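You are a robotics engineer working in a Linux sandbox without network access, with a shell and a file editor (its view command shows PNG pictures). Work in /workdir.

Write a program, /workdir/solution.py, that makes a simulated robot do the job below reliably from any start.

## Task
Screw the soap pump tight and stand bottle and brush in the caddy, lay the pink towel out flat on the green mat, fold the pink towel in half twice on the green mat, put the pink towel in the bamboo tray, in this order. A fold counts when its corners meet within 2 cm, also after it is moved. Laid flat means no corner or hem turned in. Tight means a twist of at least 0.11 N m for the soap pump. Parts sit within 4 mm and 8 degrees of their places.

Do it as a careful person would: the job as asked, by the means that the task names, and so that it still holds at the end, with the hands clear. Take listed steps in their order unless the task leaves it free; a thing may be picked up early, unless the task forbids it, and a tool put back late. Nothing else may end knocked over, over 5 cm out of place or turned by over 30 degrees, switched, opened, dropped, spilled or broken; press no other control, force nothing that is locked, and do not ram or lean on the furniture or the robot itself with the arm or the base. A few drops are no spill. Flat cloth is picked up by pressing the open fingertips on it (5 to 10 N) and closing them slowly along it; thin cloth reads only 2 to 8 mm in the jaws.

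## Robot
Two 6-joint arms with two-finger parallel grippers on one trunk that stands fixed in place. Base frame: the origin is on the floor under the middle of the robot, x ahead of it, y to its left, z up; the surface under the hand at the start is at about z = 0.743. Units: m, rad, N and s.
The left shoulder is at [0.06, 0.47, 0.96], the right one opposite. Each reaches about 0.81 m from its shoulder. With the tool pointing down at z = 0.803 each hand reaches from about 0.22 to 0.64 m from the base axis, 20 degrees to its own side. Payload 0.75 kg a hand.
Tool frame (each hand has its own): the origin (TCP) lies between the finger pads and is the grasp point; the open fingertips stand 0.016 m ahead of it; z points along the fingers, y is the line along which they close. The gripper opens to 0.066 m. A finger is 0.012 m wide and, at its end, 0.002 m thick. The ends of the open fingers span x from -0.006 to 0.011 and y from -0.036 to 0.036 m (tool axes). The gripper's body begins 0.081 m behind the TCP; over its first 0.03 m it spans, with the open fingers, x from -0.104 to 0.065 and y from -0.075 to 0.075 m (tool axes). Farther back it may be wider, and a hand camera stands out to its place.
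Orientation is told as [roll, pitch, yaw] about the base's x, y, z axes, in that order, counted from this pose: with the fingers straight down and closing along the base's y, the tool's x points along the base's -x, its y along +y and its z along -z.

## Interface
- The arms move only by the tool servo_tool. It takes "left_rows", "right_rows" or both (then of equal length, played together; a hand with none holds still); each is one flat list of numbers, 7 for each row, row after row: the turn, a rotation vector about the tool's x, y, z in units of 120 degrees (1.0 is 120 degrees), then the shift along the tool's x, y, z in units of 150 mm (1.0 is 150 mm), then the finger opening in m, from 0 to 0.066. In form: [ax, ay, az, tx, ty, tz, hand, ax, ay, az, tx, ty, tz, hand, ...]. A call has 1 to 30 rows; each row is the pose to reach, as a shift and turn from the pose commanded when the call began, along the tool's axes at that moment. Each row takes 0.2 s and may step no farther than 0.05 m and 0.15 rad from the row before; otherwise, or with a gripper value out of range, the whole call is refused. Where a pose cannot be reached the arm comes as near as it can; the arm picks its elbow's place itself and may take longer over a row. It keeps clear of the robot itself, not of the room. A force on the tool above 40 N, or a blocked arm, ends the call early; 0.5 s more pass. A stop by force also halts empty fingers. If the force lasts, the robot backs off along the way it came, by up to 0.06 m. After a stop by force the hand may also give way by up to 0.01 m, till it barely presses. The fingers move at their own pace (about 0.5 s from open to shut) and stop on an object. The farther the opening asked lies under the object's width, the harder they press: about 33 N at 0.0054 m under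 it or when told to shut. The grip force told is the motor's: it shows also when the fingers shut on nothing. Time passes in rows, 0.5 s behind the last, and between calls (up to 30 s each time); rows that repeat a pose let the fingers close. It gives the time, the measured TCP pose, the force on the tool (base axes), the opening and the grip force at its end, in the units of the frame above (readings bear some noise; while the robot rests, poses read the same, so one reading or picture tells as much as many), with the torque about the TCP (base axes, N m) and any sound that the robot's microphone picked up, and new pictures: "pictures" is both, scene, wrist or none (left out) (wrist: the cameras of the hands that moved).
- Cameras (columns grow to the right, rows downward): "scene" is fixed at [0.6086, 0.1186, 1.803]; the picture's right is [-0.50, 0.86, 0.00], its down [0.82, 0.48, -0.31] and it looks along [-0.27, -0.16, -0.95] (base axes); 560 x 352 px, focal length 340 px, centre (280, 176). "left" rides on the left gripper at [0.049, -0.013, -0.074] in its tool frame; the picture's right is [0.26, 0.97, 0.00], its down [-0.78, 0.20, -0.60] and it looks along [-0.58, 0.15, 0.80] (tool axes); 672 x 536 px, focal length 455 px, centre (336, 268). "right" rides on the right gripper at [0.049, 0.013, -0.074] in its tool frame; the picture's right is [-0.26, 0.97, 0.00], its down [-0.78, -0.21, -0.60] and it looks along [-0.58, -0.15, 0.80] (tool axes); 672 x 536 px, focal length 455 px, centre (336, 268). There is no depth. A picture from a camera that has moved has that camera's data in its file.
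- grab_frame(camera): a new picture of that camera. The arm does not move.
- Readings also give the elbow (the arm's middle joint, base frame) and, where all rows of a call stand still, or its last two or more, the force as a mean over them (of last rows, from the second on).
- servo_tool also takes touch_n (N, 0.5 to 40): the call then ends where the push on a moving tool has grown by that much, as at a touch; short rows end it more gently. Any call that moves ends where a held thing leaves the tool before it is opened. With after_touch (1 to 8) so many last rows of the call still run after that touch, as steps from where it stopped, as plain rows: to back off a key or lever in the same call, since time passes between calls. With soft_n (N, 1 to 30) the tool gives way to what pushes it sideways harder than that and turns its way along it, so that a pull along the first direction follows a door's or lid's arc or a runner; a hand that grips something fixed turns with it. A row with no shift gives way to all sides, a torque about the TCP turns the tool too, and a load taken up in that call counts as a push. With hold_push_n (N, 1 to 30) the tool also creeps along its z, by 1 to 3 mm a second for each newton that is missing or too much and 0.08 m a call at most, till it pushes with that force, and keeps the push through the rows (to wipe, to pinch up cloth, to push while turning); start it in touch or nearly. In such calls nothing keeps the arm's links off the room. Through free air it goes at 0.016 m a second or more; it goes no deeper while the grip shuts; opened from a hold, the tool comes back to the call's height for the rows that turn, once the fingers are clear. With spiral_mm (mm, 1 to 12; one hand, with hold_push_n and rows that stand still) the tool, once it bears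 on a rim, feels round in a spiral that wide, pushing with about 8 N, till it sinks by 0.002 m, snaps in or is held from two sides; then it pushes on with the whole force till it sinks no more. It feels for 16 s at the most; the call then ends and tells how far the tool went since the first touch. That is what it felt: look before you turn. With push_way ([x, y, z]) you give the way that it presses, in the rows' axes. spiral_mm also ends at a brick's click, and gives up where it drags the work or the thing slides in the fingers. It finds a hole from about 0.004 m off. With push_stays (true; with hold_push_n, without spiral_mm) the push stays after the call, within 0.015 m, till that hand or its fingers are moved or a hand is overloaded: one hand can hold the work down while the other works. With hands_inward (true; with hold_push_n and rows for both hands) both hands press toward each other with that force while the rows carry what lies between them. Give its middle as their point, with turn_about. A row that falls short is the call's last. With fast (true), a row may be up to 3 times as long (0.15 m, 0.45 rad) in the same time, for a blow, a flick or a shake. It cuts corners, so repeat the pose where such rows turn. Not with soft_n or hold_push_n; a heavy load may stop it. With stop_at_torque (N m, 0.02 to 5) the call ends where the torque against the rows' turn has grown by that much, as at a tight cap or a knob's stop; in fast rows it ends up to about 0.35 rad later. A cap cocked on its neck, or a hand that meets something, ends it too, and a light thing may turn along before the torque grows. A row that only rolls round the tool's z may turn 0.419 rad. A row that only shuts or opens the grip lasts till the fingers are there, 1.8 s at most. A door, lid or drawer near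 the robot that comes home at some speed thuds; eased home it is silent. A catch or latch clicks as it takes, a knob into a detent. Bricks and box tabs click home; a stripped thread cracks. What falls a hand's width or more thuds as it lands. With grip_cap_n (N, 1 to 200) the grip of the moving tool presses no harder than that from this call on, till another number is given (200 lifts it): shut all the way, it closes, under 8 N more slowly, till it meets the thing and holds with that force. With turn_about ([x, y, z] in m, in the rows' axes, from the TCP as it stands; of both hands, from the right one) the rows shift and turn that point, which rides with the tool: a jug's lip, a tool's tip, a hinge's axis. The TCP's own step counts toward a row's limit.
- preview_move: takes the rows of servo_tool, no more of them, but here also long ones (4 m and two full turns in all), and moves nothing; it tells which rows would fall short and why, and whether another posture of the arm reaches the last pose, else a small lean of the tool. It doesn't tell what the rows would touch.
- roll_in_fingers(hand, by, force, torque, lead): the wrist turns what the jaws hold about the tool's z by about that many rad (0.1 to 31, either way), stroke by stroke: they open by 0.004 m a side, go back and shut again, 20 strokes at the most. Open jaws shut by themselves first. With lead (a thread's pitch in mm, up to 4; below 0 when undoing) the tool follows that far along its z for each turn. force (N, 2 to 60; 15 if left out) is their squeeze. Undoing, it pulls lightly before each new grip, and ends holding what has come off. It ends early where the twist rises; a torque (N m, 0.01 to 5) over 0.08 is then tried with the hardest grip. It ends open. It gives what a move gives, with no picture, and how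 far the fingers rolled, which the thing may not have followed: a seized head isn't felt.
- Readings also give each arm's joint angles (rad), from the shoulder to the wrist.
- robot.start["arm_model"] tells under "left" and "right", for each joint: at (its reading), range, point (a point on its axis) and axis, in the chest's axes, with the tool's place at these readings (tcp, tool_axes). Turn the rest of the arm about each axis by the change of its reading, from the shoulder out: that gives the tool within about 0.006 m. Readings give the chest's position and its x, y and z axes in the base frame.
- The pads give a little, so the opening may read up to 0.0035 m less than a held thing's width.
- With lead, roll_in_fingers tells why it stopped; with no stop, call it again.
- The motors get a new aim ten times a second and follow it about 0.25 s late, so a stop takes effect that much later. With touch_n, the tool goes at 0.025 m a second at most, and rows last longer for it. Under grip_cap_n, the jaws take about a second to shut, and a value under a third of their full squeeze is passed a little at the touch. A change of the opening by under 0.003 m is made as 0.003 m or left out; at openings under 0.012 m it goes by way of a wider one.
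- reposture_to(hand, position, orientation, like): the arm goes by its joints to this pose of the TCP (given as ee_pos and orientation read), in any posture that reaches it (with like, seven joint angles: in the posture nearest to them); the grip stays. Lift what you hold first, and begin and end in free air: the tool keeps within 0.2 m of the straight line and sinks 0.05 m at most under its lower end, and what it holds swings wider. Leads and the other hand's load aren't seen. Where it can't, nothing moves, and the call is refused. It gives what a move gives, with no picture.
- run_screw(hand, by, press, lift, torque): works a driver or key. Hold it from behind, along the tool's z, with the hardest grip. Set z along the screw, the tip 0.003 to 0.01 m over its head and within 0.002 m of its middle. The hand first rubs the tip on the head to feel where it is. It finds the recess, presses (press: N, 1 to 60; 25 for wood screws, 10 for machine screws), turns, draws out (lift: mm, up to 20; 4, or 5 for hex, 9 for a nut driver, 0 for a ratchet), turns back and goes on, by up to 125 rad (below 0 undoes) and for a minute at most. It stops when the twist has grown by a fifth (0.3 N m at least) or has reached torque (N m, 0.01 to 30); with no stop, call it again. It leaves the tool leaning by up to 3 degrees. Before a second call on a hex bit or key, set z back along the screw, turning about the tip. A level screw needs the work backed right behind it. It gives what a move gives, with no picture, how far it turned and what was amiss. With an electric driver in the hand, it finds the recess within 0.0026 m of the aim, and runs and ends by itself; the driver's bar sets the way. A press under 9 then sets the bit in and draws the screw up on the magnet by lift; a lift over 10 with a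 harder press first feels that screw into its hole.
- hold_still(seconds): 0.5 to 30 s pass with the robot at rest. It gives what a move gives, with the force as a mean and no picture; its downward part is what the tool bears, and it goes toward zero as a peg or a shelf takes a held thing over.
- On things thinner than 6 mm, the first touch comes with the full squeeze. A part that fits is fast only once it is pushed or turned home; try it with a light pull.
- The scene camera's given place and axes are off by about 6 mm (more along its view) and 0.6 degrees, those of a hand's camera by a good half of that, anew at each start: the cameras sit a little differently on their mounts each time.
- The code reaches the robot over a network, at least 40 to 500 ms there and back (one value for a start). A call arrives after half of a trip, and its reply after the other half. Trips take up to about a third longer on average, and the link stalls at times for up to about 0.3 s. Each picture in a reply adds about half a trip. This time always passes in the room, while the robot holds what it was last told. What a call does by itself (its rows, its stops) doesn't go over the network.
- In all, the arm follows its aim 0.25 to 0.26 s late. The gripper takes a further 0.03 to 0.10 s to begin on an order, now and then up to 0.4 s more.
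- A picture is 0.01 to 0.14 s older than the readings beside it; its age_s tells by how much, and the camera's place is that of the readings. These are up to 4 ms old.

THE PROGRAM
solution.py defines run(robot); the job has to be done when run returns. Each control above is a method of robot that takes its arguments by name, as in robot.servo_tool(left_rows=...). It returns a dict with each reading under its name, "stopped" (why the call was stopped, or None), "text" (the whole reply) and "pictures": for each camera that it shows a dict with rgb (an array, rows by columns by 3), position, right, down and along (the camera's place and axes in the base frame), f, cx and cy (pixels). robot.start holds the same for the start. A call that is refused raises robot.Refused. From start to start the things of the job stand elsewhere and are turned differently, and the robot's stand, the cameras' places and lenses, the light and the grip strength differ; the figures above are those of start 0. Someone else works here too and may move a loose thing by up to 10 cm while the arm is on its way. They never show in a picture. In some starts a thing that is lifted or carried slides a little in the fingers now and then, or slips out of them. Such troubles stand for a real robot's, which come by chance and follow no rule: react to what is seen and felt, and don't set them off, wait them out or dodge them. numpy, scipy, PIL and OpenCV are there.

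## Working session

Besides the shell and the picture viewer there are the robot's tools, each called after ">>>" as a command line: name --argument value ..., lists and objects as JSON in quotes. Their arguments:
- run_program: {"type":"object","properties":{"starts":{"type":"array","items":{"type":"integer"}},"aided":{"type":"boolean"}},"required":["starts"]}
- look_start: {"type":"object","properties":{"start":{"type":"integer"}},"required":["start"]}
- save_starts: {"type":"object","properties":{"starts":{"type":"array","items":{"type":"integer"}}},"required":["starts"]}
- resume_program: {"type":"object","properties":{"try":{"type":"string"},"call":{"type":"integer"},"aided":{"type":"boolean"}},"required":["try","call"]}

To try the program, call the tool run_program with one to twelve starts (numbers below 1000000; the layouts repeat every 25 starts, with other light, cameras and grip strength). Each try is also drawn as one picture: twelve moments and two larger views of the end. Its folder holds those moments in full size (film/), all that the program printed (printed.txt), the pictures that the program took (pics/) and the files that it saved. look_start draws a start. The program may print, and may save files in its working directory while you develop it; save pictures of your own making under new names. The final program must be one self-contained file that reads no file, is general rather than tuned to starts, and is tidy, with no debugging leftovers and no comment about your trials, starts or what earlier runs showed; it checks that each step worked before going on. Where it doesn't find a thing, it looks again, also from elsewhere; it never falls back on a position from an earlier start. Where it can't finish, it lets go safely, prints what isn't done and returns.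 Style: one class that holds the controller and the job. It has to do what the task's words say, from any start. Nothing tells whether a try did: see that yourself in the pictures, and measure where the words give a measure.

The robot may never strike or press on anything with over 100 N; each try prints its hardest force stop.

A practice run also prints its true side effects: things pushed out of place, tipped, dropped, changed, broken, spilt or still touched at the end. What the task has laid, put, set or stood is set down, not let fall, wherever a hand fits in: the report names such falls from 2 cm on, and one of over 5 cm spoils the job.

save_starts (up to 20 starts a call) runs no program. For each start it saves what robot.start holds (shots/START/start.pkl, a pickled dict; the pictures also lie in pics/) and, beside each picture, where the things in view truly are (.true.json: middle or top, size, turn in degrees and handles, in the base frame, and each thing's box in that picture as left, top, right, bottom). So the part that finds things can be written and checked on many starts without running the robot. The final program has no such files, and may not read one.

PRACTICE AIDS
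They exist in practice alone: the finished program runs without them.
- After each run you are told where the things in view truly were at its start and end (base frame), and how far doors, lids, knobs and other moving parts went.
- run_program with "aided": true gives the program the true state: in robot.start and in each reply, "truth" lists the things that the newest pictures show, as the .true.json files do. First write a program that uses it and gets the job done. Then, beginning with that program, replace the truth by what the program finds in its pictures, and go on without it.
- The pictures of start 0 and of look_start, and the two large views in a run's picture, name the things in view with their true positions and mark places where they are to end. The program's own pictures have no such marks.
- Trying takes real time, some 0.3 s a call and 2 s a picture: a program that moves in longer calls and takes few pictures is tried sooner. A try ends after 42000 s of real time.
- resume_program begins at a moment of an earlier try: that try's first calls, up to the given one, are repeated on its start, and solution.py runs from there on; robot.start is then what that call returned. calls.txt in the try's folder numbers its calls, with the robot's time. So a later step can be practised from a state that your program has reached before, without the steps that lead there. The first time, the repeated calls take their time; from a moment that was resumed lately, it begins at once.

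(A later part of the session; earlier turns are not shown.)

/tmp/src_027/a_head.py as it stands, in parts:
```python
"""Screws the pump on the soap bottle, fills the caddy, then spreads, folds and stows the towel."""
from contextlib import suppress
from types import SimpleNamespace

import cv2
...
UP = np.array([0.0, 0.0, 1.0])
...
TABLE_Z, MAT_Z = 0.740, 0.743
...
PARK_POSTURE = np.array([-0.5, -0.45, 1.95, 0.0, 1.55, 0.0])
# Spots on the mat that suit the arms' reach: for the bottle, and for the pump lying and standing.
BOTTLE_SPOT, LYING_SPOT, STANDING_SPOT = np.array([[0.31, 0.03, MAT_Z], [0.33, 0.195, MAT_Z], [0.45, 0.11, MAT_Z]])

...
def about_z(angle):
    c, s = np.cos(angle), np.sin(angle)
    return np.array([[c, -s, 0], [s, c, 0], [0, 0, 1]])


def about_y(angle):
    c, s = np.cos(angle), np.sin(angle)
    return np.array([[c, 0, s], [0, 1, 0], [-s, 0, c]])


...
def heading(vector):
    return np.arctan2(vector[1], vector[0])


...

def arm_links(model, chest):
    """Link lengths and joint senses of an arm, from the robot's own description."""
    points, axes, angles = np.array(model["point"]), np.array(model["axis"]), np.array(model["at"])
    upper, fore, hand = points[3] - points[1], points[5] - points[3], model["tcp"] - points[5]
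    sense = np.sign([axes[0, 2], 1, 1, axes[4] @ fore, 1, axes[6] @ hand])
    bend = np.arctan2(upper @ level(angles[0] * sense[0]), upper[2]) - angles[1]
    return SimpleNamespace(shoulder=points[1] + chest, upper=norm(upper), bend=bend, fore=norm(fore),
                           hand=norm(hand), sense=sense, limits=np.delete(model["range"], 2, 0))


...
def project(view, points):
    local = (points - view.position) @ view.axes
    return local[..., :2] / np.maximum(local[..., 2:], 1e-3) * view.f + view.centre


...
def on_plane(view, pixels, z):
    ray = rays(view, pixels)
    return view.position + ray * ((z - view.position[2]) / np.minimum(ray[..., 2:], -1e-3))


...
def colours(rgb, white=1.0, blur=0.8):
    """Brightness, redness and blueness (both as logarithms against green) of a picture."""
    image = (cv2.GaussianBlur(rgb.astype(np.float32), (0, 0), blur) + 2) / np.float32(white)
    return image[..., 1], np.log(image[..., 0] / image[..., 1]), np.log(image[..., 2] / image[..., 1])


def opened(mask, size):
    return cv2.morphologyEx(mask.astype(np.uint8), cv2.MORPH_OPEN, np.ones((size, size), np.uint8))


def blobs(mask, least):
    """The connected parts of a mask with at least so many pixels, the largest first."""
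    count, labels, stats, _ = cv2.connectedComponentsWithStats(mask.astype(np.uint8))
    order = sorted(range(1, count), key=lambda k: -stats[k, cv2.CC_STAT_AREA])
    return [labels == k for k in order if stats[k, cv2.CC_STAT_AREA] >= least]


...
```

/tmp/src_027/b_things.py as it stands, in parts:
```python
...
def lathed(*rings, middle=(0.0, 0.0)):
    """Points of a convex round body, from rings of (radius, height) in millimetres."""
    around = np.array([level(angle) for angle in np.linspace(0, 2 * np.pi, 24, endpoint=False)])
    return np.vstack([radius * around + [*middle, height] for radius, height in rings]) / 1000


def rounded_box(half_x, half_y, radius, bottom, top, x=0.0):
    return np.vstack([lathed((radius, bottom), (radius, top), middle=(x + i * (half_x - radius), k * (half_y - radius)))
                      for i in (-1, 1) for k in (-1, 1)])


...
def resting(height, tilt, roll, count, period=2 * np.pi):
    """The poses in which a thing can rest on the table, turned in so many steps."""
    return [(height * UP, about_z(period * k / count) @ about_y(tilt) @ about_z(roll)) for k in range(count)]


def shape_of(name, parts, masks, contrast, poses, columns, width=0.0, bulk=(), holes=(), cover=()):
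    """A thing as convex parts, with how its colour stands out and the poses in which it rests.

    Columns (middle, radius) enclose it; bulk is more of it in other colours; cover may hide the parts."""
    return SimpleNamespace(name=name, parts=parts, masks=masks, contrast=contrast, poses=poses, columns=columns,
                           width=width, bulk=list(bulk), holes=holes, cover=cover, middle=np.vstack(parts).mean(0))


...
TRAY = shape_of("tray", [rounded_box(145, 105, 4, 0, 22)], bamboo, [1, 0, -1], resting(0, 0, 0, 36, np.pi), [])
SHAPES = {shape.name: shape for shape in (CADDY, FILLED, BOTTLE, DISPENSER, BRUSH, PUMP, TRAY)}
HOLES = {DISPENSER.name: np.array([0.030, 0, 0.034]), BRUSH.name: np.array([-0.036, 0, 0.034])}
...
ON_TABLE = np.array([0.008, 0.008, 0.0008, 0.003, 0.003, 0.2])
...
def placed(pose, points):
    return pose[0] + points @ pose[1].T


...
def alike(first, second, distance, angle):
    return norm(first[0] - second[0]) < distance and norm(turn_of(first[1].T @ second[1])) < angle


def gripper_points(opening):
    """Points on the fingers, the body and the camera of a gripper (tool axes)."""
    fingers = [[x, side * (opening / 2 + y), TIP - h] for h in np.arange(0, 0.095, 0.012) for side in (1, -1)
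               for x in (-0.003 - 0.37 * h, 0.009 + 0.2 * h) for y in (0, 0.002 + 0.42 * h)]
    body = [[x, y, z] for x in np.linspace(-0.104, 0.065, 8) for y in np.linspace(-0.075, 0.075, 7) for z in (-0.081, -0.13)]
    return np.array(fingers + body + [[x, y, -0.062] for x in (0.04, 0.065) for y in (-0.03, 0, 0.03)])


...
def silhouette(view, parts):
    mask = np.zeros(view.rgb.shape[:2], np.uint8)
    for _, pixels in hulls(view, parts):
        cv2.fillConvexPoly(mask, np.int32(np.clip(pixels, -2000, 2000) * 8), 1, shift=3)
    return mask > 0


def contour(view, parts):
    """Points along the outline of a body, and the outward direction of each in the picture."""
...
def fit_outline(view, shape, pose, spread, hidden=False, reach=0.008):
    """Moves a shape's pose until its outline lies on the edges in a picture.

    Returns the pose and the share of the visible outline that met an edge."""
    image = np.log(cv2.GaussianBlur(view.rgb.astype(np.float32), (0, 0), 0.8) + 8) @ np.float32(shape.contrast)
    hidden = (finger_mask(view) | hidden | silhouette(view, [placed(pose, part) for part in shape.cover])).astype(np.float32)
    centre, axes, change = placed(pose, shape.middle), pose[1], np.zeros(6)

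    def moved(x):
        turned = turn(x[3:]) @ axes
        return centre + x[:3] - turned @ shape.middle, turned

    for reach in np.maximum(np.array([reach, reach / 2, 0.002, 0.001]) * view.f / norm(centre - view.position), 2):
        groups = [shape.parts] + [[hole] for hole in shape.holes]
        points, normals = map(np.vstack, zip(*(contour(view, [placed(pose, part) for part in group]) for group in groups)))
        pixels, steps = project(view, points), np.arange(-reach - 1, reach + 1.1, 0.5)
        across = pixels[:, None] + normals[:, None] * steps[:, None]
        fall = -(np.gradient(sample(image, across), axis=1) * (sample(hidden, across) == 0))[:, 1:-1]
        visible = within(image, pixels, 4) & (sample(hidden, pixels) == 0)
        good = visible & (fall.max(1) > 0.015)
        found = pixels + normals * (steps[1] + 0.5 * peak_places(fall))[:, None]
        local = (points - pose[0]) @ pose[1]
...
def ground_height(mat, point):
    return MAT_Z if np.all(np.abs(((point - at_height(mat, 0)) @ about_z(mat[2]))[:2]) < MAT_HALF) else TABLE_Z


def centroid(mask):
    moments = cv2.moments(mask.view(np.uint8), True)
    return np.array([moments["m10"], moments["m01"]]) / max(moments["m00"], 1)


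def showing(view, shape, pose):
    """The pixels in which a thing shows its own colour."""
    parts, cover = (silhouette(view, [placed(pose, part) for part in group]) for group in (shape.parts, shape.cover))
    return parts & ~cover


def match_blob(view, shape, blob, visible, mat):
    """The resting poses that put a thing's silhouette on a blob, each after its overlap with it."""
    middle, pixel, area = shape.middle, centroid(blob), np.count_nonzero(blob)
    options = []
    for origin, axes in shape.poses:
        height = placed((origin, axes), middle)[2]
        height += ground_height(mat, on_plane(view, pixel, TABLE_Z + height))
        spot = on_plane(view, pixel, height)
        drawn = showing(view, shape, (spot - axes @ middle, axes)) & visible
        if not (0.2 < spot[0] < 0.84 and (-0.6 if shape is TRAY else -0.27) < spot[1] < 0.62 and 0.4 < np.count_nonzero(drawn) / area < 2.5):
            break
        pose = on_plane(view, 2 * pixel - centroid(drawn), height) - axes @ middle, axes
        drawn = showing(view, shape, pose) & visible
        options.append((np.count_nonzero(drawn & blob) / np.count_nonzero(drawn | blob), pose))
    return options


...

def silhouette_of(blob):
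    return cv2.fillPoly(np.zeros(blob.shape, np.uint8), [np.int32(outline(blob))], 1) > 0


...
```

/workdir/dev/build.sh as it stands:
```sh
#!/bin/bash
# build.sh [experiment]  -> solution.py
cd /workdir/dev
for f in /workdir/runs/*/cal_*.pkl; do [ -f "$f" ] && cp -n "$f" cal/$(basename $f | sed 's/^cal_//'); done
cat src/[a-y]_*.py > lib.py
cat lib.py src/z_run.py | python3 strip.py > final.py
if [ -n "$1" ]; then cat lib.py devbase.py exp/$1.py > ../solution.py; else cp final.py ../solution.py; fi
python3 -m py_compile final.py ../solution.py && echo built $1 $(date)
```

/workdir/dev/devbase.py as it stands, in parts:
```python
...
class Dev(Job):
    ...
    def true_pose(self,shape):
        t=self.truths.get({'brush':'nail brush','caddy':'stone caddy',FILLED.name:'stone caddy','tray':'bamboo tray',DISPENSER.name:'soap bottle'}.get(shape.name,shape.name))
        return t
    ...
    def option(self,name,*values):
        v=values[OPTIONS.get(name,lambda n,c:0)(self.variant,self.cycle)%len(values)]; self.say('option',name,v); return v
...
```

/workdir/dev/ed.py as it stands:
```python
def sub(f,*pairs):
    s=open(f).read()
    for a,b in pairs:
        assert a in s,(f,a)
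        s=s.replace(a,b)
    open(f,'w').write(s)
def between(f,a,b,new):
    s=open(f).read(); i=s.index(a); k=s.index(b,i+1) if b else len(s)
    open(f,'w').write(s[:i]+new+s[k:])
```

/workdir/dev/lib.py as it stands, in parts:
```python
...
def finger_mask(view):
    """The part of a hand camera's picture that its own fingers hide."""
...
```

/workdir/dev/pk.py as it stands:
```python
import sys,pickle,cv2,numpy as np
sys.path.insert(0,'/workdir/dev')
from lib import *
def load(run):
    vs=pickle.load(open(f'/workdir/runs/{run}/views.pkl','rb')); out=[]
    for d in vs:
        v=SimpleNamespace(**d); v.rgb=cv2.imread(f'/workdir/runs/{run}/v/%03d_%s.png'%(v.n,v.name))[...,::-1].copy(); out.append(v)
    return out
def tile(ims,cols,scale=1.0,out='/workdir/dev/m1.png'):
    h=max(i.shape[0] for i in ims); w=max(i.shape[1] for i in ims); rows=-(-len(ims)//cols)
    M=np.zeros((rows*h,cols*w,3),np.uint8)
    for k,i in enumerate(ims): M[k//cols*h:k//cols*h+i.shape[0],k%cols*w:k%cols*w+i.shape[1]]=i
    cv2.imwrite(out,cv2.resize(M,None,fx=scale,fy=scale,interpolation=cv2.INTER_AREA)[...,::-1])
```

View /workdir/dev/m1.png

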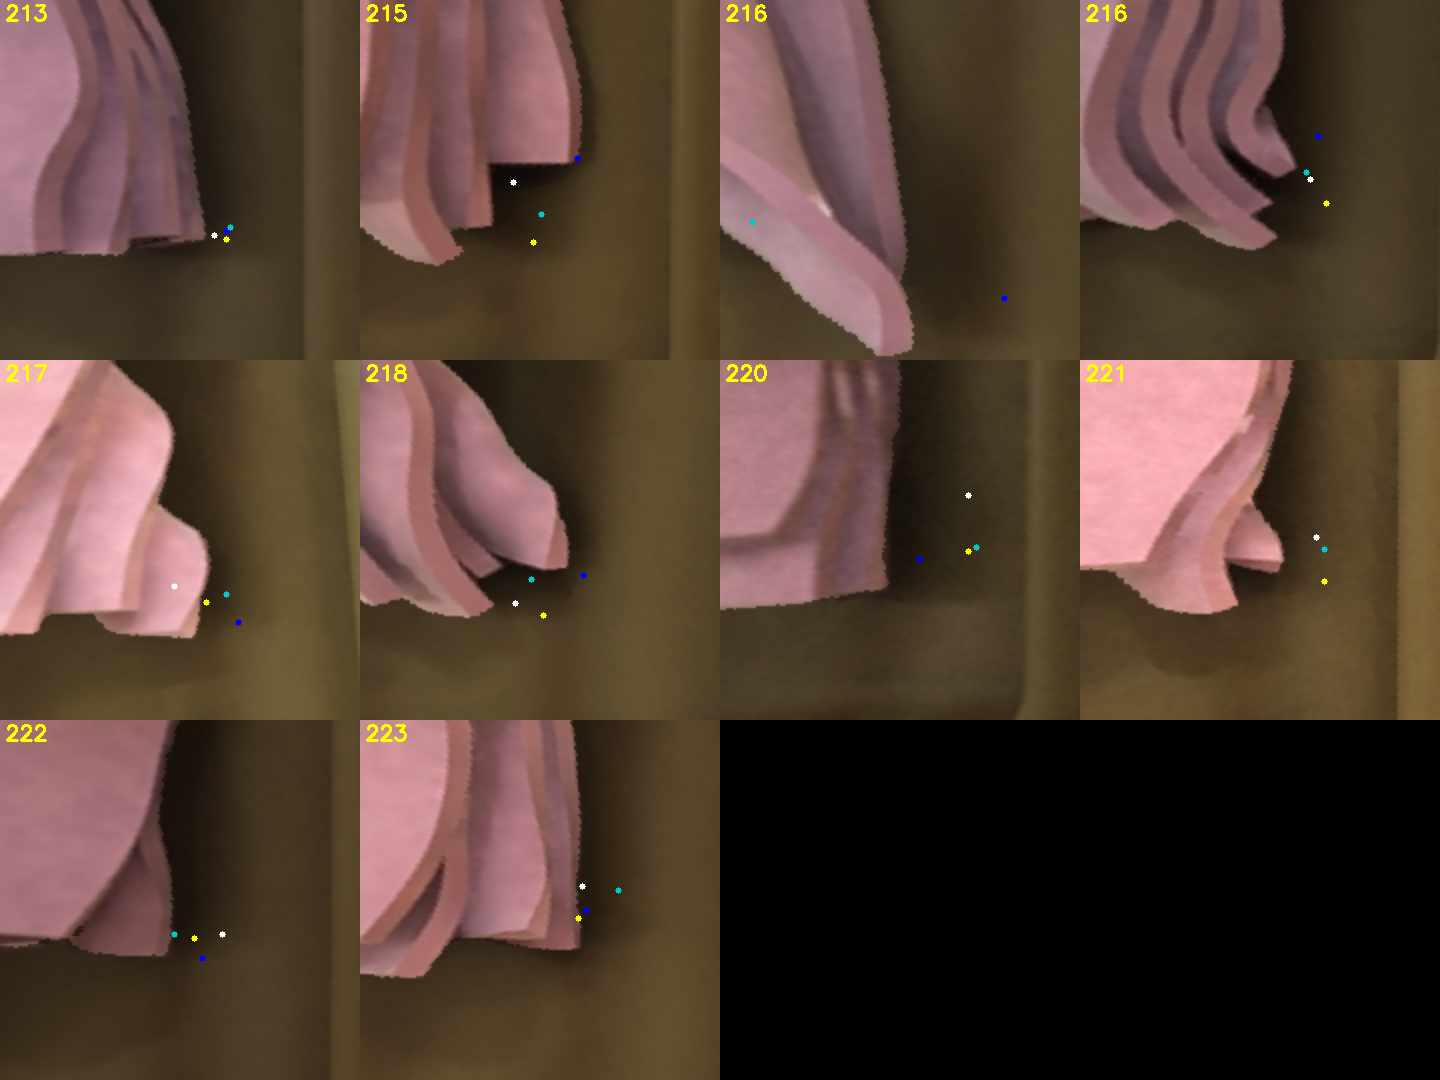

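```bash
cd /workdir/dev; cat > /tmp/e1.py <<'E'
import sys; sys.path.insert(0,'/workdir/dev')
from ed import *
f='src/a_head.py'
sub(f,("from contextlib import suppress\n","from contextlib import suppress\nfrom itertools import combinations\n"),
("""# Spots on the mat that suit the arms' reach: for the bottle, and for the pump lying and standing.
BOTTLE_SPOT, LYING_SPOT, STANDING_SPOT = np.array([[0.31, 0.03, MAT_Z], [0.33, 0.195, MAT_Z], [0.45, 0.11, MAT_Z]])""",
"""# Spots on the mat that suit the arms' reach: for the bottle, for whatever lies, and for small things that stand.
BOTTLE_SPOT, LYING_SPOT, STANDING_SPOT = np.array([[0.31, 0.03, MAT_Z], [0.35, 0.175, MAT_Z], [0.45, 0.11, MAT_Z]])"""),
("""def arm_links(""",'''def leanings(out, most):
    """Leans up to so many degrees as (angle, heading): small ones first, and those toward `out` before the others."""
    options = [(lean, aside) for lean in range(0, most, 4) for aside in range(-135, 181, 45) if lean or not aside]
    return np.radians(sorted(options, key=lambda option: option[0] + 0.1 * abs(option[1]))) + [0, out]


def arm_links('''))
f='src/b_things.py'
between(f,"def shape_of(","SHAPES = ",'''def shape_of(name, parts, masks, contrast, poses, columns, width=0.0, bulk=(), holes=(), cover=(), foot=(), waist=()):
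    """A thing as convex parts, with how its colour stands out, and groups of poses in which it rests.

    Columns (middle, radius) enclose it; bulk is more of it in other colours; cover may hide the parts.
    While it lies, its foot shows too, and it is gripped at its waist (place along its axis, width)."""
    return SimpleNamespace(name=name, parts=parts, masks=masks, contrast=contrast, poses=poses, columns=columns,
                           width=width, bulk=list(bulk), holes=holes, cover=cover, foot=list(foot), waist=waist,
                           middle=np.vstack(parts).mean(0))


SHOULDER = lathed((25, 69), (25, 78), (22.8, 85.5), (17.2, 90.5), (12, 94))
BOTTLE = shape_of("soap bottle", [SHOULDER, lathed((10, 90), (10, 108))], amber, [0.8, -1, -0.2],
                  [resting(0, 0, 0, 1), resting(0.025, np.pi / 2, 0, 30)],
                  [([0, 0, 0.025], 0.026), ([0, 0, 0.068], 0.026), ([0, 0, 0.096], 0.013)], 0.049,
                  [lathed((26, 0), (26, 85), (12, 108))], foot=[lathed((25, 0), (25, 33))], waist=(0.055, 0.049))
DISPENSER = shape_of("soap bottle with its pump", [SHOULDER], amber, BOTTLE.contrast, BOTTLE.poses,
                     BOTTLE.columns + [([0, 0, 0.112], 0.028)], 0.031, BOTTLE.bulk + [lathed((17, 90), (17, 140))],
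                     cover=[lathed((17, 93), (17, 116), (11, 138))], foot=BOTTLE.foot, waist=(0.06, 0.049))
BRUSH = shape_of("brush", [lathed((18.5, 22), (18.5, 34)), lathed((8, 36), (13.5, 48), (15, 56), (13.4, 62), (7, 66))],
                 wooden, [1, 0, -1], [resting(0, 0, 0, 1), resting(0.019, np.pi / 2, 0, 24)],
                 [([0, 0, 0.018], 0.02), ([0, 0, 0.047], 0.02)], 0.029, [lathed((20, 0), (20, 34))], waist=(0.028, 0.037))
PUMP = shape_of("soap pump", [lathed((15.7, 0), (15.7, 17), (13.5, 21)), lathed((4.5, 20), (4.5, 36)),
                              lathed((9.7, 33.7), (9.7, 42.8)), rounded_box(13.4, 3, 1, 36.8, 41.8, 13.4)],
                black, [0, -1, 0], [resting(0, 0, 0, 12), resting(0.0195, 1.79, 1.32, 18), resting(0.0195, 1.79, -1.32, 18)],
                [([0, 0, 0.012], 0.02), ([0.012, 0, 0.035], 0.016)], 0.031, waist=(0.012, 0.031))
ROUND_PUMP = shape_of("pump without its nozzle", PUMP.parts[:-1], black, PUMP.contrast, [], [])
CADDY = shape_of("caddy", [rounded_box(68, 34, 12, 0, 34)], slate, [-2.2, 0, 1.2], [resting(0, 0, 0, 15, np.pi)],
                 [([x, 0, -0.004], 0.04) for x in (-0.036, 0, 0.036)],
                 holes=[lathed((26, 33.5), middle=(30, 0)), lathed((20, 33.5), middle=(-36, 0))])
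IN_HOLE = [lathed((26.5, 30), (26.5, 93), (17, 102), (17, 124), (11, 146), middle=(30, 0))]
FILLED = shape_of("caddy with the bottle", CADDY.parts, slate, CADDY.contrast, [resting(0, 0, 0, 30)],
                  CADDY.columns + [([0.03, 0, 0.12], 0.028)], bulk=IN_HOLE, holes=CADDY.holes[1:], cover=IN_HOLE)
TRAY = shape_of("tray", [rounded_box(145, 105, 4, 0, 22)], bamboo, [1, 0, -1], [resting(0, 0, 0, 36, np.pi)], [])
''')
sub(f,("def gripper_points(",'''def stands(pose):
    return pose[1][2, 2] > 0.7


def parts_in_view(shape, pose):
    return shape.parts if stands(pose) else shape.parts + shape.foot


def gripper_points('''),
("groups = [shape.parts] + ","groups = [parts_in_view(shape, pose)] + "),
("""    parts, cover = (silhouette(view, [placed(pose, part) for part in group]) for group in (shape.parts, shape.cover))
""","""    parts, cover = (silhouette(view, [placed(pose, part) for part in group])
                    for group in (parts_in_view(shape, pose), shape.cover))
"""))
between(f,"def match_blob(","def silhouette_of(",'''def match_blob(view, shape, poses, blob, visible, mat):
    """These resting poses, moved so that a thing's silhouette lies on a blob, each after its overlap with it."""
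    pixel, area, options = centroid(blob), np.count_nonzero(blob), []
    middle = np.vstack(parts_in_view(shape, poses[0])).mean(0)
    for origin, axes in poses:
        height = placed((origin, axes), middle)[2]
        height += ground_height(mat, on_plane(view, pixel, TABLE_Z + height))
        spot = on_plane(view, pixel, height)
        drawn = showing(view, shape, (spot - axes @ middle, axes)) & visible
        on_table = 0.2 < spot[0] < 0.84 and (-0.6 if shape is TRAY else -0.27) < spot[1] < 0.62
        if not (on_table and 0.4 < np.count_nonzero(drawn) / area < 2.5):
            break
        pose = on_plane(view, 2 * pixel - centroid(drawn), height) - axes @ middle, axes
        drawn = showing(view, shape, pose) & visible
        options.append((np.count_nonzero(drawn & blob) / np.count_nonzero(drawn | blob), pose))
    return options


def find(view, shape, mat, hidden=False):
    """The pose of a thing that rests on the table in a picture, or None."""
    visible, options = ~(finger_mask(view) | hidden), []
    bright, red, blue = colours(view.rgb, view.white, 0.7)
    for mask in shape.masks(bright, red, blue):
        found = [silhouette_of(blob) for blob in blobs(opened(mask & visible, 3 if view.name == "scene" else 5), 25)[:12]]
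        found = [blob for blob in found if shape.masks is not amber or np.median(red[blob]) > 0.3]
        for poses in shape.poses:
            split = shape.foot and not stands(poses[0])
            for blob in [first | second for first, second in combinations(found[:4], 2)] if split else found:
                options += match_blob(view, shape, poses, blob, visible, mat)
    if shape is not PUMP:
        options = [(overlap - 0.1 * (not stands(pose)), pose) for overlap, pose in options]
    ranked, options = sorted(options, key=lambda option: -option[0]), []
    for overlap, pose in ranked:
        if overlap > 0.55 and len(options) < 4 and not any(alike(pose, other, 0.004, 0.4) for _, other in options):
            options.append((overlap, pose))
    if shape is CADDY:
        options += [(overlap, (pose[0], pose[1] @ about_z(np.pi))) for overlap, pose in options]
    fits = [(overlap, *fit_outline(view, shape, pose, ON_TABLE, hidden)) for overlap, pose in options]
    _, pose, quality = max(fits, key=lambda fit: fit[0] + 2 * fit[2], default=(0, None, 0))
    find.fits = fits  #dev
    return pose if quality > 0.6 else None


''')
E
python3 /tmp/e1.py && ./build.sh all1 && cat > /tmp/q1.py <<'E'
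import sys,time; sys.path.insert(0,'/workdir/dev')
from pk import *
import lib
def test(run,shape,name,ns=None,zc=.054):
    vs=pickle.load(open(f'/workdir/runs/{run}/views.pkl','rb'))
    for d in vs:
        if ns and d['n'] not in ns: continue
        T=[t for t in d['truth'] or [] if t['name']==name]
        if not T or d['mat'] is None or d['white'] is None: continue
        v=SimpleNamespace(**d); v.rgb=cv2.imread(f'/workdir/runs/{run}/v/%03d_%s.png'%(v.n,v.name))[...,::-1].copy(); t0=time.time()
        p=find(v,shape,d['mat']); t=T[0]
        print(run,v.n,v.name,'true tilt',t['tilt'],'yaw',t['yaw'],'px',np.int32(project(v,np.array(t['centre']))),'NONE' if p is None else ('up' if stands(p) else 'lying %.0f'%np.degrees(heading(p[1][:,2])))+' err %s'%np.round((placed(p,zc*UP)-t['centre'])*1000),[('U' if stands(q) else 'L')+'%.2f/%.2f'%(o,k) for o,q,k in find.fits],'%.1fs'%(time.time()-t0))
if __name__=='__main__':
    test('027_start219',BOTTLE,'soap bottle',range(10,30))
    test('021_start4',BRUSH,'nail brush',range(48,68),.033)
E
python3 /tmp/q1.py
```

```text
built all1 Fri Jan 1 05:42:51 UTC 2027
027_start219 11 scene true tilt 0 yaw 103.0 px [407 229] up err [ 5. -7.  0.] ['U0.58/0.81'] 0.0s
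027_start219 12 left true tilt 0 yaw 103.0 px [346 244] up err [ 1. -2. -0.] ['U0.93/0.85'] 0.0s
027_start219 13 left true tilt 0 yaw 103.0 px [328 132] up err [ 1. -3.  0.] ['U0.94/0.93'] 0.0s
027_start219 14 left true tilt 0 yaw 103.0 px [342 116] up err [ 0. -3.  1.] ['U0.94/0.91'] 0.1s
027_start219 15 left true tilt 0 yaw 103.0 px [342 245] up err [ 1. -2. -1.] ['U0.94/0.88'] 0.1s
027_start219 16 scene true tilt 90 yaw -174.0 px [368 219] NONE [] 0.0s
027_start219 17 left true tilt 90 yaw -174.0 px [387 267] NONE ['U0.69/0.31', 'L0.62/0.31', 'L0.60/0.33'] 0.2s
027_start219 18 scene true tilt 90 yaw -174.0 px [368 219] up err [ 14. -42.  29.] ['U0.64/0.65'] 0.1s
027_start219 19 left true tilt 90 yaw -174.0 px [386 208] NONE [] 0.2s
027_start219 20 left true tilt 90 yaw -174.0 px [160 578] NONE [] 0.0s
027_start219 21 left true tilt 90 yaw -174.0 px [136 320] NONE ['U0.71/0.46'] 0.1s
027_start219 22 left true tilt 90 yaw -174.0 px [110  40] NONE ['U0.67/0.52'] 0.1s
027_start219 23 left true tilt 90 yaw -174.0 px [367  33] lying -84 err [-0. -3. -0.] ['L0.73/0.61', 'L0.56/0.26'] 0.2s
027_start219 24 left true tilt 90 yaw -174.0 px [410 305] NONE [] 0.1s
027_start219 25 left true tilt 90 yaw -174.0 px [549 476] NONE [] 0.0s
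027_start219 26 left true tilt 90 yaw -174.0 px [865 226] NONE [] 0.0s
027_start219 27 left true tilt 90 yaw -174.0 px [727 118] NONE [] 0.0s
027_start219 28 scene true tilt 90 yaw -174.0 px [368 219] lying -84 err [ 1. -4.  0.] ['U0.66/0.61', 'U0.58/0.60', 'L0.57/0.79'] 0.1s
027_start219 29 left true tilt 90 yaw -174.0 px [390 205] NONE [] 0.2s
021_start4 48 left true tilt 0 yaw -64.0 px [ 28 366] NONE [] 0.0s
021_start4 49 left true tilt 0 yaw -64.0 px [ 77 303] NONE [] 0.0s
021_start4 50 left true tilt 0 yaw -64.0 px [124 487] up err [  7. -11.   0.] ['U0.95/1.00', 'U0.82/1.00', 'L0.71/0.72', 'L0.67/0.27'] 0.1s
021_start4 51 left true tilt 0 yaw -64.0 px [347 254] up err [  5. -11.   0.] ['U0.94/0.99', 'L0.77/0.65', 'L0.73/0.56', 'L0.73/0.58'] 0.1s
021_start4 52 left true tilt 0 yaw -64.0 px [353 117] up err [ 4. -9.  1.] ['U0.97/0.98', 'L0.66/0.35', 'L0.64/0.36', 'L0.63/0.39'] 0.2s
021_start4 53 left true tilt 0 yaw -64.0 px [363  47] up err [  6. -10.   0.] ['U0.93/0.93', 'L0.72/0.46', 'L0.69/0.38', 'L0.68/0.32'] 0.2s
021_start4 54 left true tilt 0 yaw -64.0 px [378 115] up err [ 4. -9.  2.] ['U0.91/0.94', 'L0.56/0.29', 'L0.56/0.32'] 0.1s
021_start4 55 left true tilt 90 yaw 80.0 px [180 329] lying -11 err [ 6. -9. -0.] ['U0.60/0.28', 'L0.57/0.39', 'L0.56/0.76'] 0.1s
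021_start4 56 left true tilt 90 yaw 80.0 px [127 272] NONE [] 0.0s
021_start4 57 scene true tilt 90 yaw 80.0 px [250 257] lying -1 err [ 1. -7. -0.] ['U0.65/0.80', 'L0.63/1.00', 'L0.61/0.94', 'L0.60/1.00'] 0.1s
021_start4 58 left true tilt 90 yaw 80.0 px [357 239] lying -11 err [  5. -10.  -0.] ['U0.66/0.48', 'U0.62/0.39', 'L0.58/0.76', 'L0.56/0.76'] 0.1s
021_start4 59 left true tilt 90 yaw 80.0 px [231 571] NONE [] 0.0s
021_start4 60 left true tilt 90 yaw 80.0 px [214 305] lying -11 err [ 8. -8. -0.] ['U0.61/0.27', 'L0.56/0.34', 'L0.56/0.75'] 0.1s
021_start4 61 left true tilt 90 yaw 80.0 px [192  48] lying -11 err [ 5. -9. -0.] ['L0.72/0.74', 'L0.65/0.76', 'L0.61/0.37', 'L0.60/0.24'] 0.2s
021_start4 62 left true tilt 90 yaw 80.0 px [453   0] NONE ['U0.73/0.37', 'L0.68/0.31', 'L0.68/0.56', 'L0.67/0.33'] 0.2s
021_start4 63 left true tilt 90 yaw 80.0 px [483 275] NONE [] 0.0s
021_start4 64 left true tilt 90 yaw 80.0 px [594 439] NONE [] 0.0s
021_start4 65 left true tilt 90 yaw 80.0 px [951 149] NONE [] 0.0s
021_start4 66 left true tilt 90 yaw 80.0 px [824  45] NONE [] 0.0s
021_start4 67 left true tilt 90 yaw 80.0 px [180 322] lying -11 err [ 5. -7. -0.] ['U0.62/0.26', 'L0.60/0.46', 'L0.58/0.74', 'L0.55/0.34'] 0.1s
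```

```bash
cd /workdir/dev; cat > /tmp/q2.py <<'E'
import sys,time; sys.path.insert(0,'/workdir/dev')
from pk import *
ims=[]
for run,ns,shape,name,zc,hd in (('027_start219',(17,19,23,28),BOTTLE,'soap bottle',.054,-84),('021_start4',(55,58),BRUSH,'nail brush',.033,-10)):
  vs=pickle.load(open(f'/workdir/runs/{run}/views.pkl','rb'))
  for n in ns:
    d=vs[n]; v=SimpleNamespace(**d); v.rgb=cv2.imread(f'/workdir/runs/{run}/v/%03d_%s.png'%(v.n,v.name))[...,::-1].copy()
    t=[t for t in d['truth'] if t['name']==name][0]; R=about_z(np.radians(hd))@about_y(np.pi/2); p=(np.array(t['centre'])-R@[0,0,zc]+([0,-.003,0] if shape is BOTTLE else [.005,-.009,0]),R)
    p,q=fit_outline(v,shape,p,ON_TABLE); print(n,q)
    c=project(v,placed(p,zc*UP)); S=160 if v.name!='scene' else 60; k=480/S
    crop=lambda im:cv2.resize(cv2.getRectSubPix(im,(S,S),tuple(map(float,c))),(480,480),interpolation=cv2.INTER_CUBIC)
    im=crop(v.rgb); pts,_=contour(v,[placed(p,x) for x in parts_in_view(shape,p)])
    for x in (project(v,pts)-c)*k+240: cv2.circle(im,tuple(np.int32(x)),1,(0,255,255),-1)
    b,r,bl=colours(v.rgb,v.white,.7); M=np.dstack([opened(m,5 if v.name!='scene' else 3)*255 for m in (shape.masks(b,r,bl)*2)[:3]]).astype(np.uint8)
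    ims+=[im,crop(M)]
tile(ims,4,.75)
E
python3 /tmp/q2.py
```

```text
17 0.5637583892617449
19 0.5649717514124294
23 0.6149425287356322
28 0.7916666666666666
55 0.7640449438202247
58 0.7640449438202247
```

View /workdir/dev/m1.png

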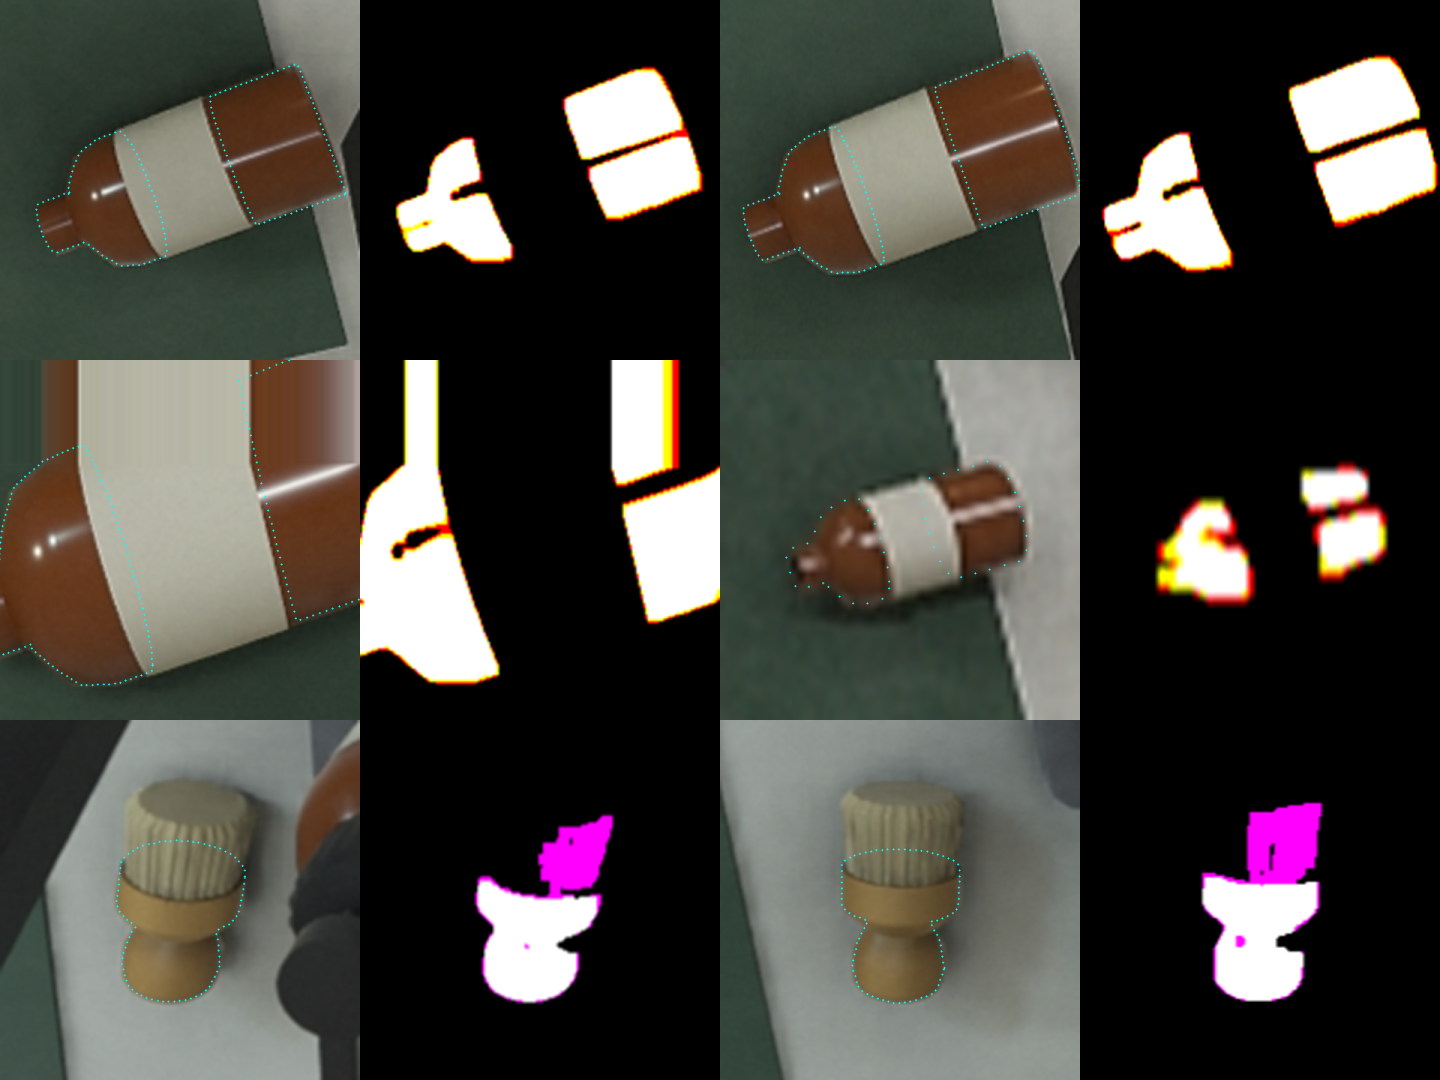

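```bash
cd /workdir/dev; cat > /tmp/e2.py <<'E'
import sys; sys.path.insert(0,'/workdir/dev')
from ed import *
f='src/b_things.py'
sub(f,("""holes=(), cover=(), foot=(), waist=()):""","""holes=(), cover=(), waist=()):"""),
("While it lies, its foot shows too, and it is gripped at its waist (place along its axis, width).","While it lies, it is gripped at its waist (place along its axis, width)."),
("cover=cover, foot=list(foot), waist=waist,","cover=list(cover), waist=waist,"),
(", foot=[lathed((25, 0), (25, 33))]",""),(", foot=BOTTLE.foot",""),
("SHOULDER = lathed(","FOOT, LABEL = lathed((25, 0), (25, 35)), lathed((27, 33), (27, 74))\nSHOULDER = lathed("),
("""    return shape.parts if stands(pose) else shape.parts + shape.foot
""",'''    """The parts that show in a thing's own colour, and those that cover them. A lying bottle shows its foot too."""
    if shape.masks is amber and not stands(pose):
        return shape.parts + [FOOT], shape.cover + [LABEL]
    return shape.parts, shape.cover
'''),
("""    hidden = (finger_mask(view) | hidden | silhouette(view, [placed(pose, part) for part in shape.cover])).astype(np.float32)
""","""    parts, cover = parts_in_view(shape, pose)
    hidden = (finger_mask(view) | hidden | silhouette(view, [placed(pose, part) for part in cover])).astype(np.float32)
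"""),
("groups = [parts_in_view(shape, pose)] + ","groups = [parts] + "),
("""    parts, cover = (silhouette(view, [placed(pose, part) for part in group])
                    for group in (parts_in_view(shape, pose), shape.cover))
""","""    parts, cover = (silhouette(view, [placed(pose, part) for part in group]) for group in parts_in_view(shape, pose))
"""),
("np.vstack(parts_in_view(shape, poses[0])).mean(0)","np.mean([part.mean(0) for part in parts_in_view(shape, poses[0])[0]], 0)"),
("""            split = shape.foot and not stands(poses[0])
            for blob in [first | second for first, second in combinations(found[:4], 2)] if split else found:
""","""            joined = (np.any(pieces, 0) for count in (2, 3) for pieces in combinations(found[:4], count))
            for blob in joined if shape.masks is amber and not stands(poses[0]) else found:
"""),
("""    if shape is not PUMP:
        options = [(overlap - 0.1 * (not stands(pose)), pose) for overlap, pose in options]
""","""    options = [(overlap - 0.1 * (shape is not PUMP and not stands(pose)), pose) for overlap, pose in options if overlap > 0.55]
"""),
("if overlap > 0.55 and len(options) < 4 and","if len(options) < 5 and"))
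E
python3 /tmp/e2.py && ./build.sh all1 && python3 /tmp/q1.py | grep -v "NONE \[\]" | cut -c1-200
cat > /tmp/q3.py <<'E'
import sys,time,glob,importlib.util; sys.path.insert(0,'/workdir/dev')
from pk import *
import lib
src=''.join(open(f).read() for f in sorted(glob.glob('/tmp/src_027/[a-y]_*.py'))); old=type(sys)('old'); exec(src,old.__dict__)
n=0
for run in sorted(glob.glob('/workdir/runs/027_*'))[int(sys.argv[1])::2]:
    vs=pickle.load(open(run+'/views.pkl','rb'))
    for d in vs[:75]:
        if d['mat'] is None or d['white'] is None or d['name']=='right': continue
        v=SimpleNamespace(**d); v.rgb=cv2.imread(run+'/v/%03d_%s.png'%(v.n,v.name))[...,::-1].copy(); T={t['name']:t for t in d['truth'] or []}
        on='soap pump' in T and T['soap pump']['centre'][2]>.84
        for sh,name in (('DISPENSER' if on else 'BOTTLE','soap bottle'),('BRUSH','nail brush'),('PUMP','soap pump'),('CADDY','stone caddy')):
            t=T.get(name)
            if not t or t['centre'][2]>{'BRUSH':.778,'PUMP':.77}.get(sh,.799) or (sh in('PUMP','CADDY') and v.n%4): continue
            a=old.find(v,getattr(old,sh),d['mat']); b=find(v,getattr(lib,sh),d['mat']); n+=1
            if (a is None)!=(b is None) or (a is not None and not alike(a,b,.002,.1)):
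                zc={'BRUSH':.033,'PUMP':.02,'CADDY':.017}.get(sh,.054); e=lambda p:p and ('U' if stands(p) else 'L',np.round((placed(p,zc*UP)-t['centre'])*1000))
                print(run[-3:],v.n,v.name,sh,'tilt',t['tilt'],'px',np.int32(project(v,np.array(t['centre']))),'old',e(a),'new',e(b),[('U' if stands(q) else 'L')+'%.2f/%.2f'%(o,k) for o,q,k in find.fits],flush=True)
print(n)
E
(timeout 500 python3 /tmp/q3.py 0 > /tmp/o0.txt & timeout 500 python3 /tmp/q3.py 1 > /tmp/o1.txt; wait); cat /tmp/o0.txt /tmp/o1.txt | grep -v "^219" | cut -c1-220
```

```text
built all1 Fri Jan 1 05:44:18 UTC 2027
027_start219 11 scene true tilt 0 yaw 103.0 px [407 229] up err [ 5. -7.  0.] ['U0.58/0.81'] 0.2s
027_start219 12 left true tilt 0 yaw 103.0 px [346 244] up err [ 1. -2. -0.] ['U0.93/0.85'] 0.1s
027_start219 13 left true tilt 0 yaw 103.0 px [328 132] up err [ 1. -3.  0.] ['U0.94/0.93'] 0.1s
027_start219 14 left true tilt 0 yaw 103.0 px [342 116] up err [ 0. -3.  1.] ['U0.94/0.91'] 0.1s
027_start219 15 left true tilt 0 yaw 103.0 px [342 245] up err [ 1. -2. -1.] ['U0.94/0.92'] 0.1s
027_start219 17 left true tilt 90 yaw -174.0 px [387 267] NONE ['U0.69/0.31'] 0.3s
027_start219 18 scene true tilt 90 yaw -174.0 px [368 219] up err [ 14. -42.  29.] ['U0.64/0.65'] 0.3s
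027_start219 19 left true tilt 90 yaw -174.0 px [386 208] lying -85 err [ 1. -2. -0.] ['L0.57/0.85', 'L0.49/0.80'] 0.5s
027_start219 21 left true tilt 90 yaw -174.0 px [136 320] NONE ['U0.71/0.46'] 0.1s
027_start219 22 left true tilt 90 yaw -174.0 px [110  40] NONE ['U0.66/0.55'] 0.1s
027_start219 23 left true tilt 90 yaw -174.0 px [367  33] lying -84 err [-0. -3.  0.] ['L0.59/0.35', 'L0.58/0.94', 'L0.55/0.38', 'L0.54/0.30', 'L0.54/0.20'] 0.5s
027_start219 24 left true tilt 90 yaw -174.0 px [410 305] NONE ['L0.45/0.34'] 0.1s
027_start219 28 scene true tilt 90 yaw -174.0 px [368 219] up err [ 14. -42.  29.] ['U0.66/0.61', 'U0.58/0.64'] 0.3s
027_start219 29 left true tilt 90 yaw -174.0 px [390 205] lying -85 err [ 1. -3. -0.] ['L0.57/0.81', 'L0.49/0.79'] 0.4s
021_start4 50 left true tilt 0 yaw -64.0 px [124 487] up err [  7. -11.   0.] ['U0.95/1.00', 'U0.82/1.00', 'L0.71/0.72', 'L0.67/0.47', 'L0.65/0.35'] 0.2s
021_start4 51 left true tilt 0 yaw -64.0 px [347 254] up err [  5. -11.   0.] ['U0.94/0.99', 'L0.77/0.65', 'L0.73/0.58', 'L0.73/0.56', 'L0.72/0.52'] 0.2s
021_start4 52 left true tilt 0 yaw -64.0 px [353 117] up err [ 4. -9.  1.] ['U0.97/0.98', 'L0.66/0.35', 'L0.64/0.36', 'L0.64/0.35', 'L0.63/0.30'] 0.2s
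021_start4 53 left true tilt 0 yaw -64.0 px [363  47] up err [  6. -10.   0.] ['U0.96/0.91', 'L0.71/0.47', 'L0.68/0.41', 'L0.68/0.38', 'L0.67/0.33'] 0.2s
021_start4 54 left true tilt 0 yaw -64.0 px [378 115] up err [ 4. -9.  2.] ['U0.91/0.94', 'L0.56/0.29', 'L0.56/0.32', 'L0.53/0.30', 'L0.53/0.19'] 0.2s
021_start4 55 left true tilt 90 yaw 80.0 px [180 329] lying -11 err [ 6. -9. -0.] ['U0.60/0.28', 'L0.57/0.39', 'L0.56/0.76', 'L0.54/0.33', 'L0.53/0.36'] 0.2s
021_start4 57 scene true tilt 90 yaw 80.0 px [250 257] lying -1 err [ 0. -7. -0.] ['U0.65/0.80', 'L0.61/0.94', 'L0.60/1.00', 'L0.60/1.00', 'L0.59/0.86'] 0.1s
021_start4 58 left true tilt 90 yaw 80.0 px [357 239] lying -11 err [  5. -10.  -0.] ['U0.65/0.48', 'U0.62/0.39', 'L0.58/0.76', 'L0.56/0.76', 'L0.54/0.46'] 0.2s
021_start4 60 left true tilt 90 yaw 80.0 px [214 305] lying -11 err [ 8. -8. -0.] ['U0.61/0.28', 'L0.57/0.33', 'L0.56/0.75', 'L0.55/0.36', 'L0.53/0.74'] 0.2s
021_start4 61 left true tilt 90 yaw 80.0 px [192  48] lying -11 err [ 5. -9. -0.] ['L0.72/0.74', 'L0.65/0.76', 'L0.61/0.34', 'L0.61/0.26', 'U0.60/0.23'] 0.2s
021_start4 62 left true tilt 90 yaw 80.0 px [453   0] NONE ['L0.74/0.55', 'U0.73/0.29', 'L0.68/0.54', 'L0.66/0.41', 'L0.66/0.37'] 0.2s
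021_start4 67 left true tilt 90 yaw 80.0 px [180 322] lying -11 err [ 5. -7. -0.] ['U0.62/0.27', 'L0.60/0.39', 'L0.59/0.74', 'L0.55/0.36', 'L0.55/0.73'] 0.2s
217 14 left BOTTLE tilt 0 px [361  58] old ('U', array([ 9., -2.,  0.])) new ('U', array([ 9., -2.,  0.])) ['U0.88/0.84']
651
214 28 scene PUMP tilt 0 px [269 190] old ('U', array([-116.,  347.,   -4.])) new ('U', array([-116.,  347.,   -4.])) ['U0.88/0.90', 'U0.88/0.85', 'U0.88/0.85', 'U0.82/0.86', 'U0.82/0.85']
216 12 left CADDY tilt 0 px [298  -6] old None new ('U', array([ 1.,  4., -0.])) ['U0.78/0.30', 'U0.74/0.35', 'U0.70/0.24', 'U0.70/0.22', 'U0.62/0.98', 'U0.78/0.37', 'U0.74/0.30', 'U0.70/0.22', 'U0.70/0.20', 'U0.62/0.37'
216 14 left BOTTLE tilt 0 px [313 125] old ('U', array([-1.,  5.,  0.])) new ('U', array([-1.,  5.,  0.])) ['U0.91/0.81']
216 18 left BRUSH tilt 0 px [642 304] old ('U', array([-15.,  10.,  -0.])) new ('U', array([2., 5., 0.])) ['L0.77/0.34', 'L0.77/0.37', 'L0.77/0.40', 'U0.76/0.74', 'L0.76/0.25']
216 54 left BRUSH tilt 0 px [310 177] old ('U', array([-1.,  5.,  2.])) new None ['L0.72/0.31', 'L0.69/0.29', 'L0.68/0.33', 'L0.65/0.33', 'L0.64/0.33']
218 15 left BOTTLE tilt 0 px [357 214] old ('U', array([-2.,  1.,  1.])) new ('U', array([-2.,  1.,  1.])) ['U0.71/0.84']
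218 20 left PUMP tilt 103 px [335 253] old ('L', array([-8., -4.,  2.])) new None ['U0.89/0.52', 'U0.88/0.51', 'U0.88/0.46', 'U0.87/0.55', 'U0.86/0.48']
218 22 left BRUSH tilt 0 px [ 943 -426] old None new ('L', array([ 202., -719.,  -14.])) ['L0.50/0.59', 'L0.50/0.67', 'L0.49/0.48', 'L0.48/0.59', 'L0.47/0.69']
218 37 left BRUSH tilt 0 px [ 8225 -5114] old None new ('L', array([ 186., -705.,  -14.])) ['L0.81/0.63', 'L0.81/0.53', 'L0.77/0.57', 'L0.76/0.47', 'L0.75/0.58']
220 14 left BOTTLE tilt 0 px [332  95] old ('U', array([0., 5., 0.])) new ('U', array([0., 5., 0.])) ['U0.88/0.77']
222 18 left BRUSH tilt 0 px [596 305] old None new ('L', array([  6.,  29., -14.])) ['L0.75/0.57', 'L0.73/0.70', 'L0.73/0.58', 'L0.72/0.58', 'L0.71/0.80']
589
```

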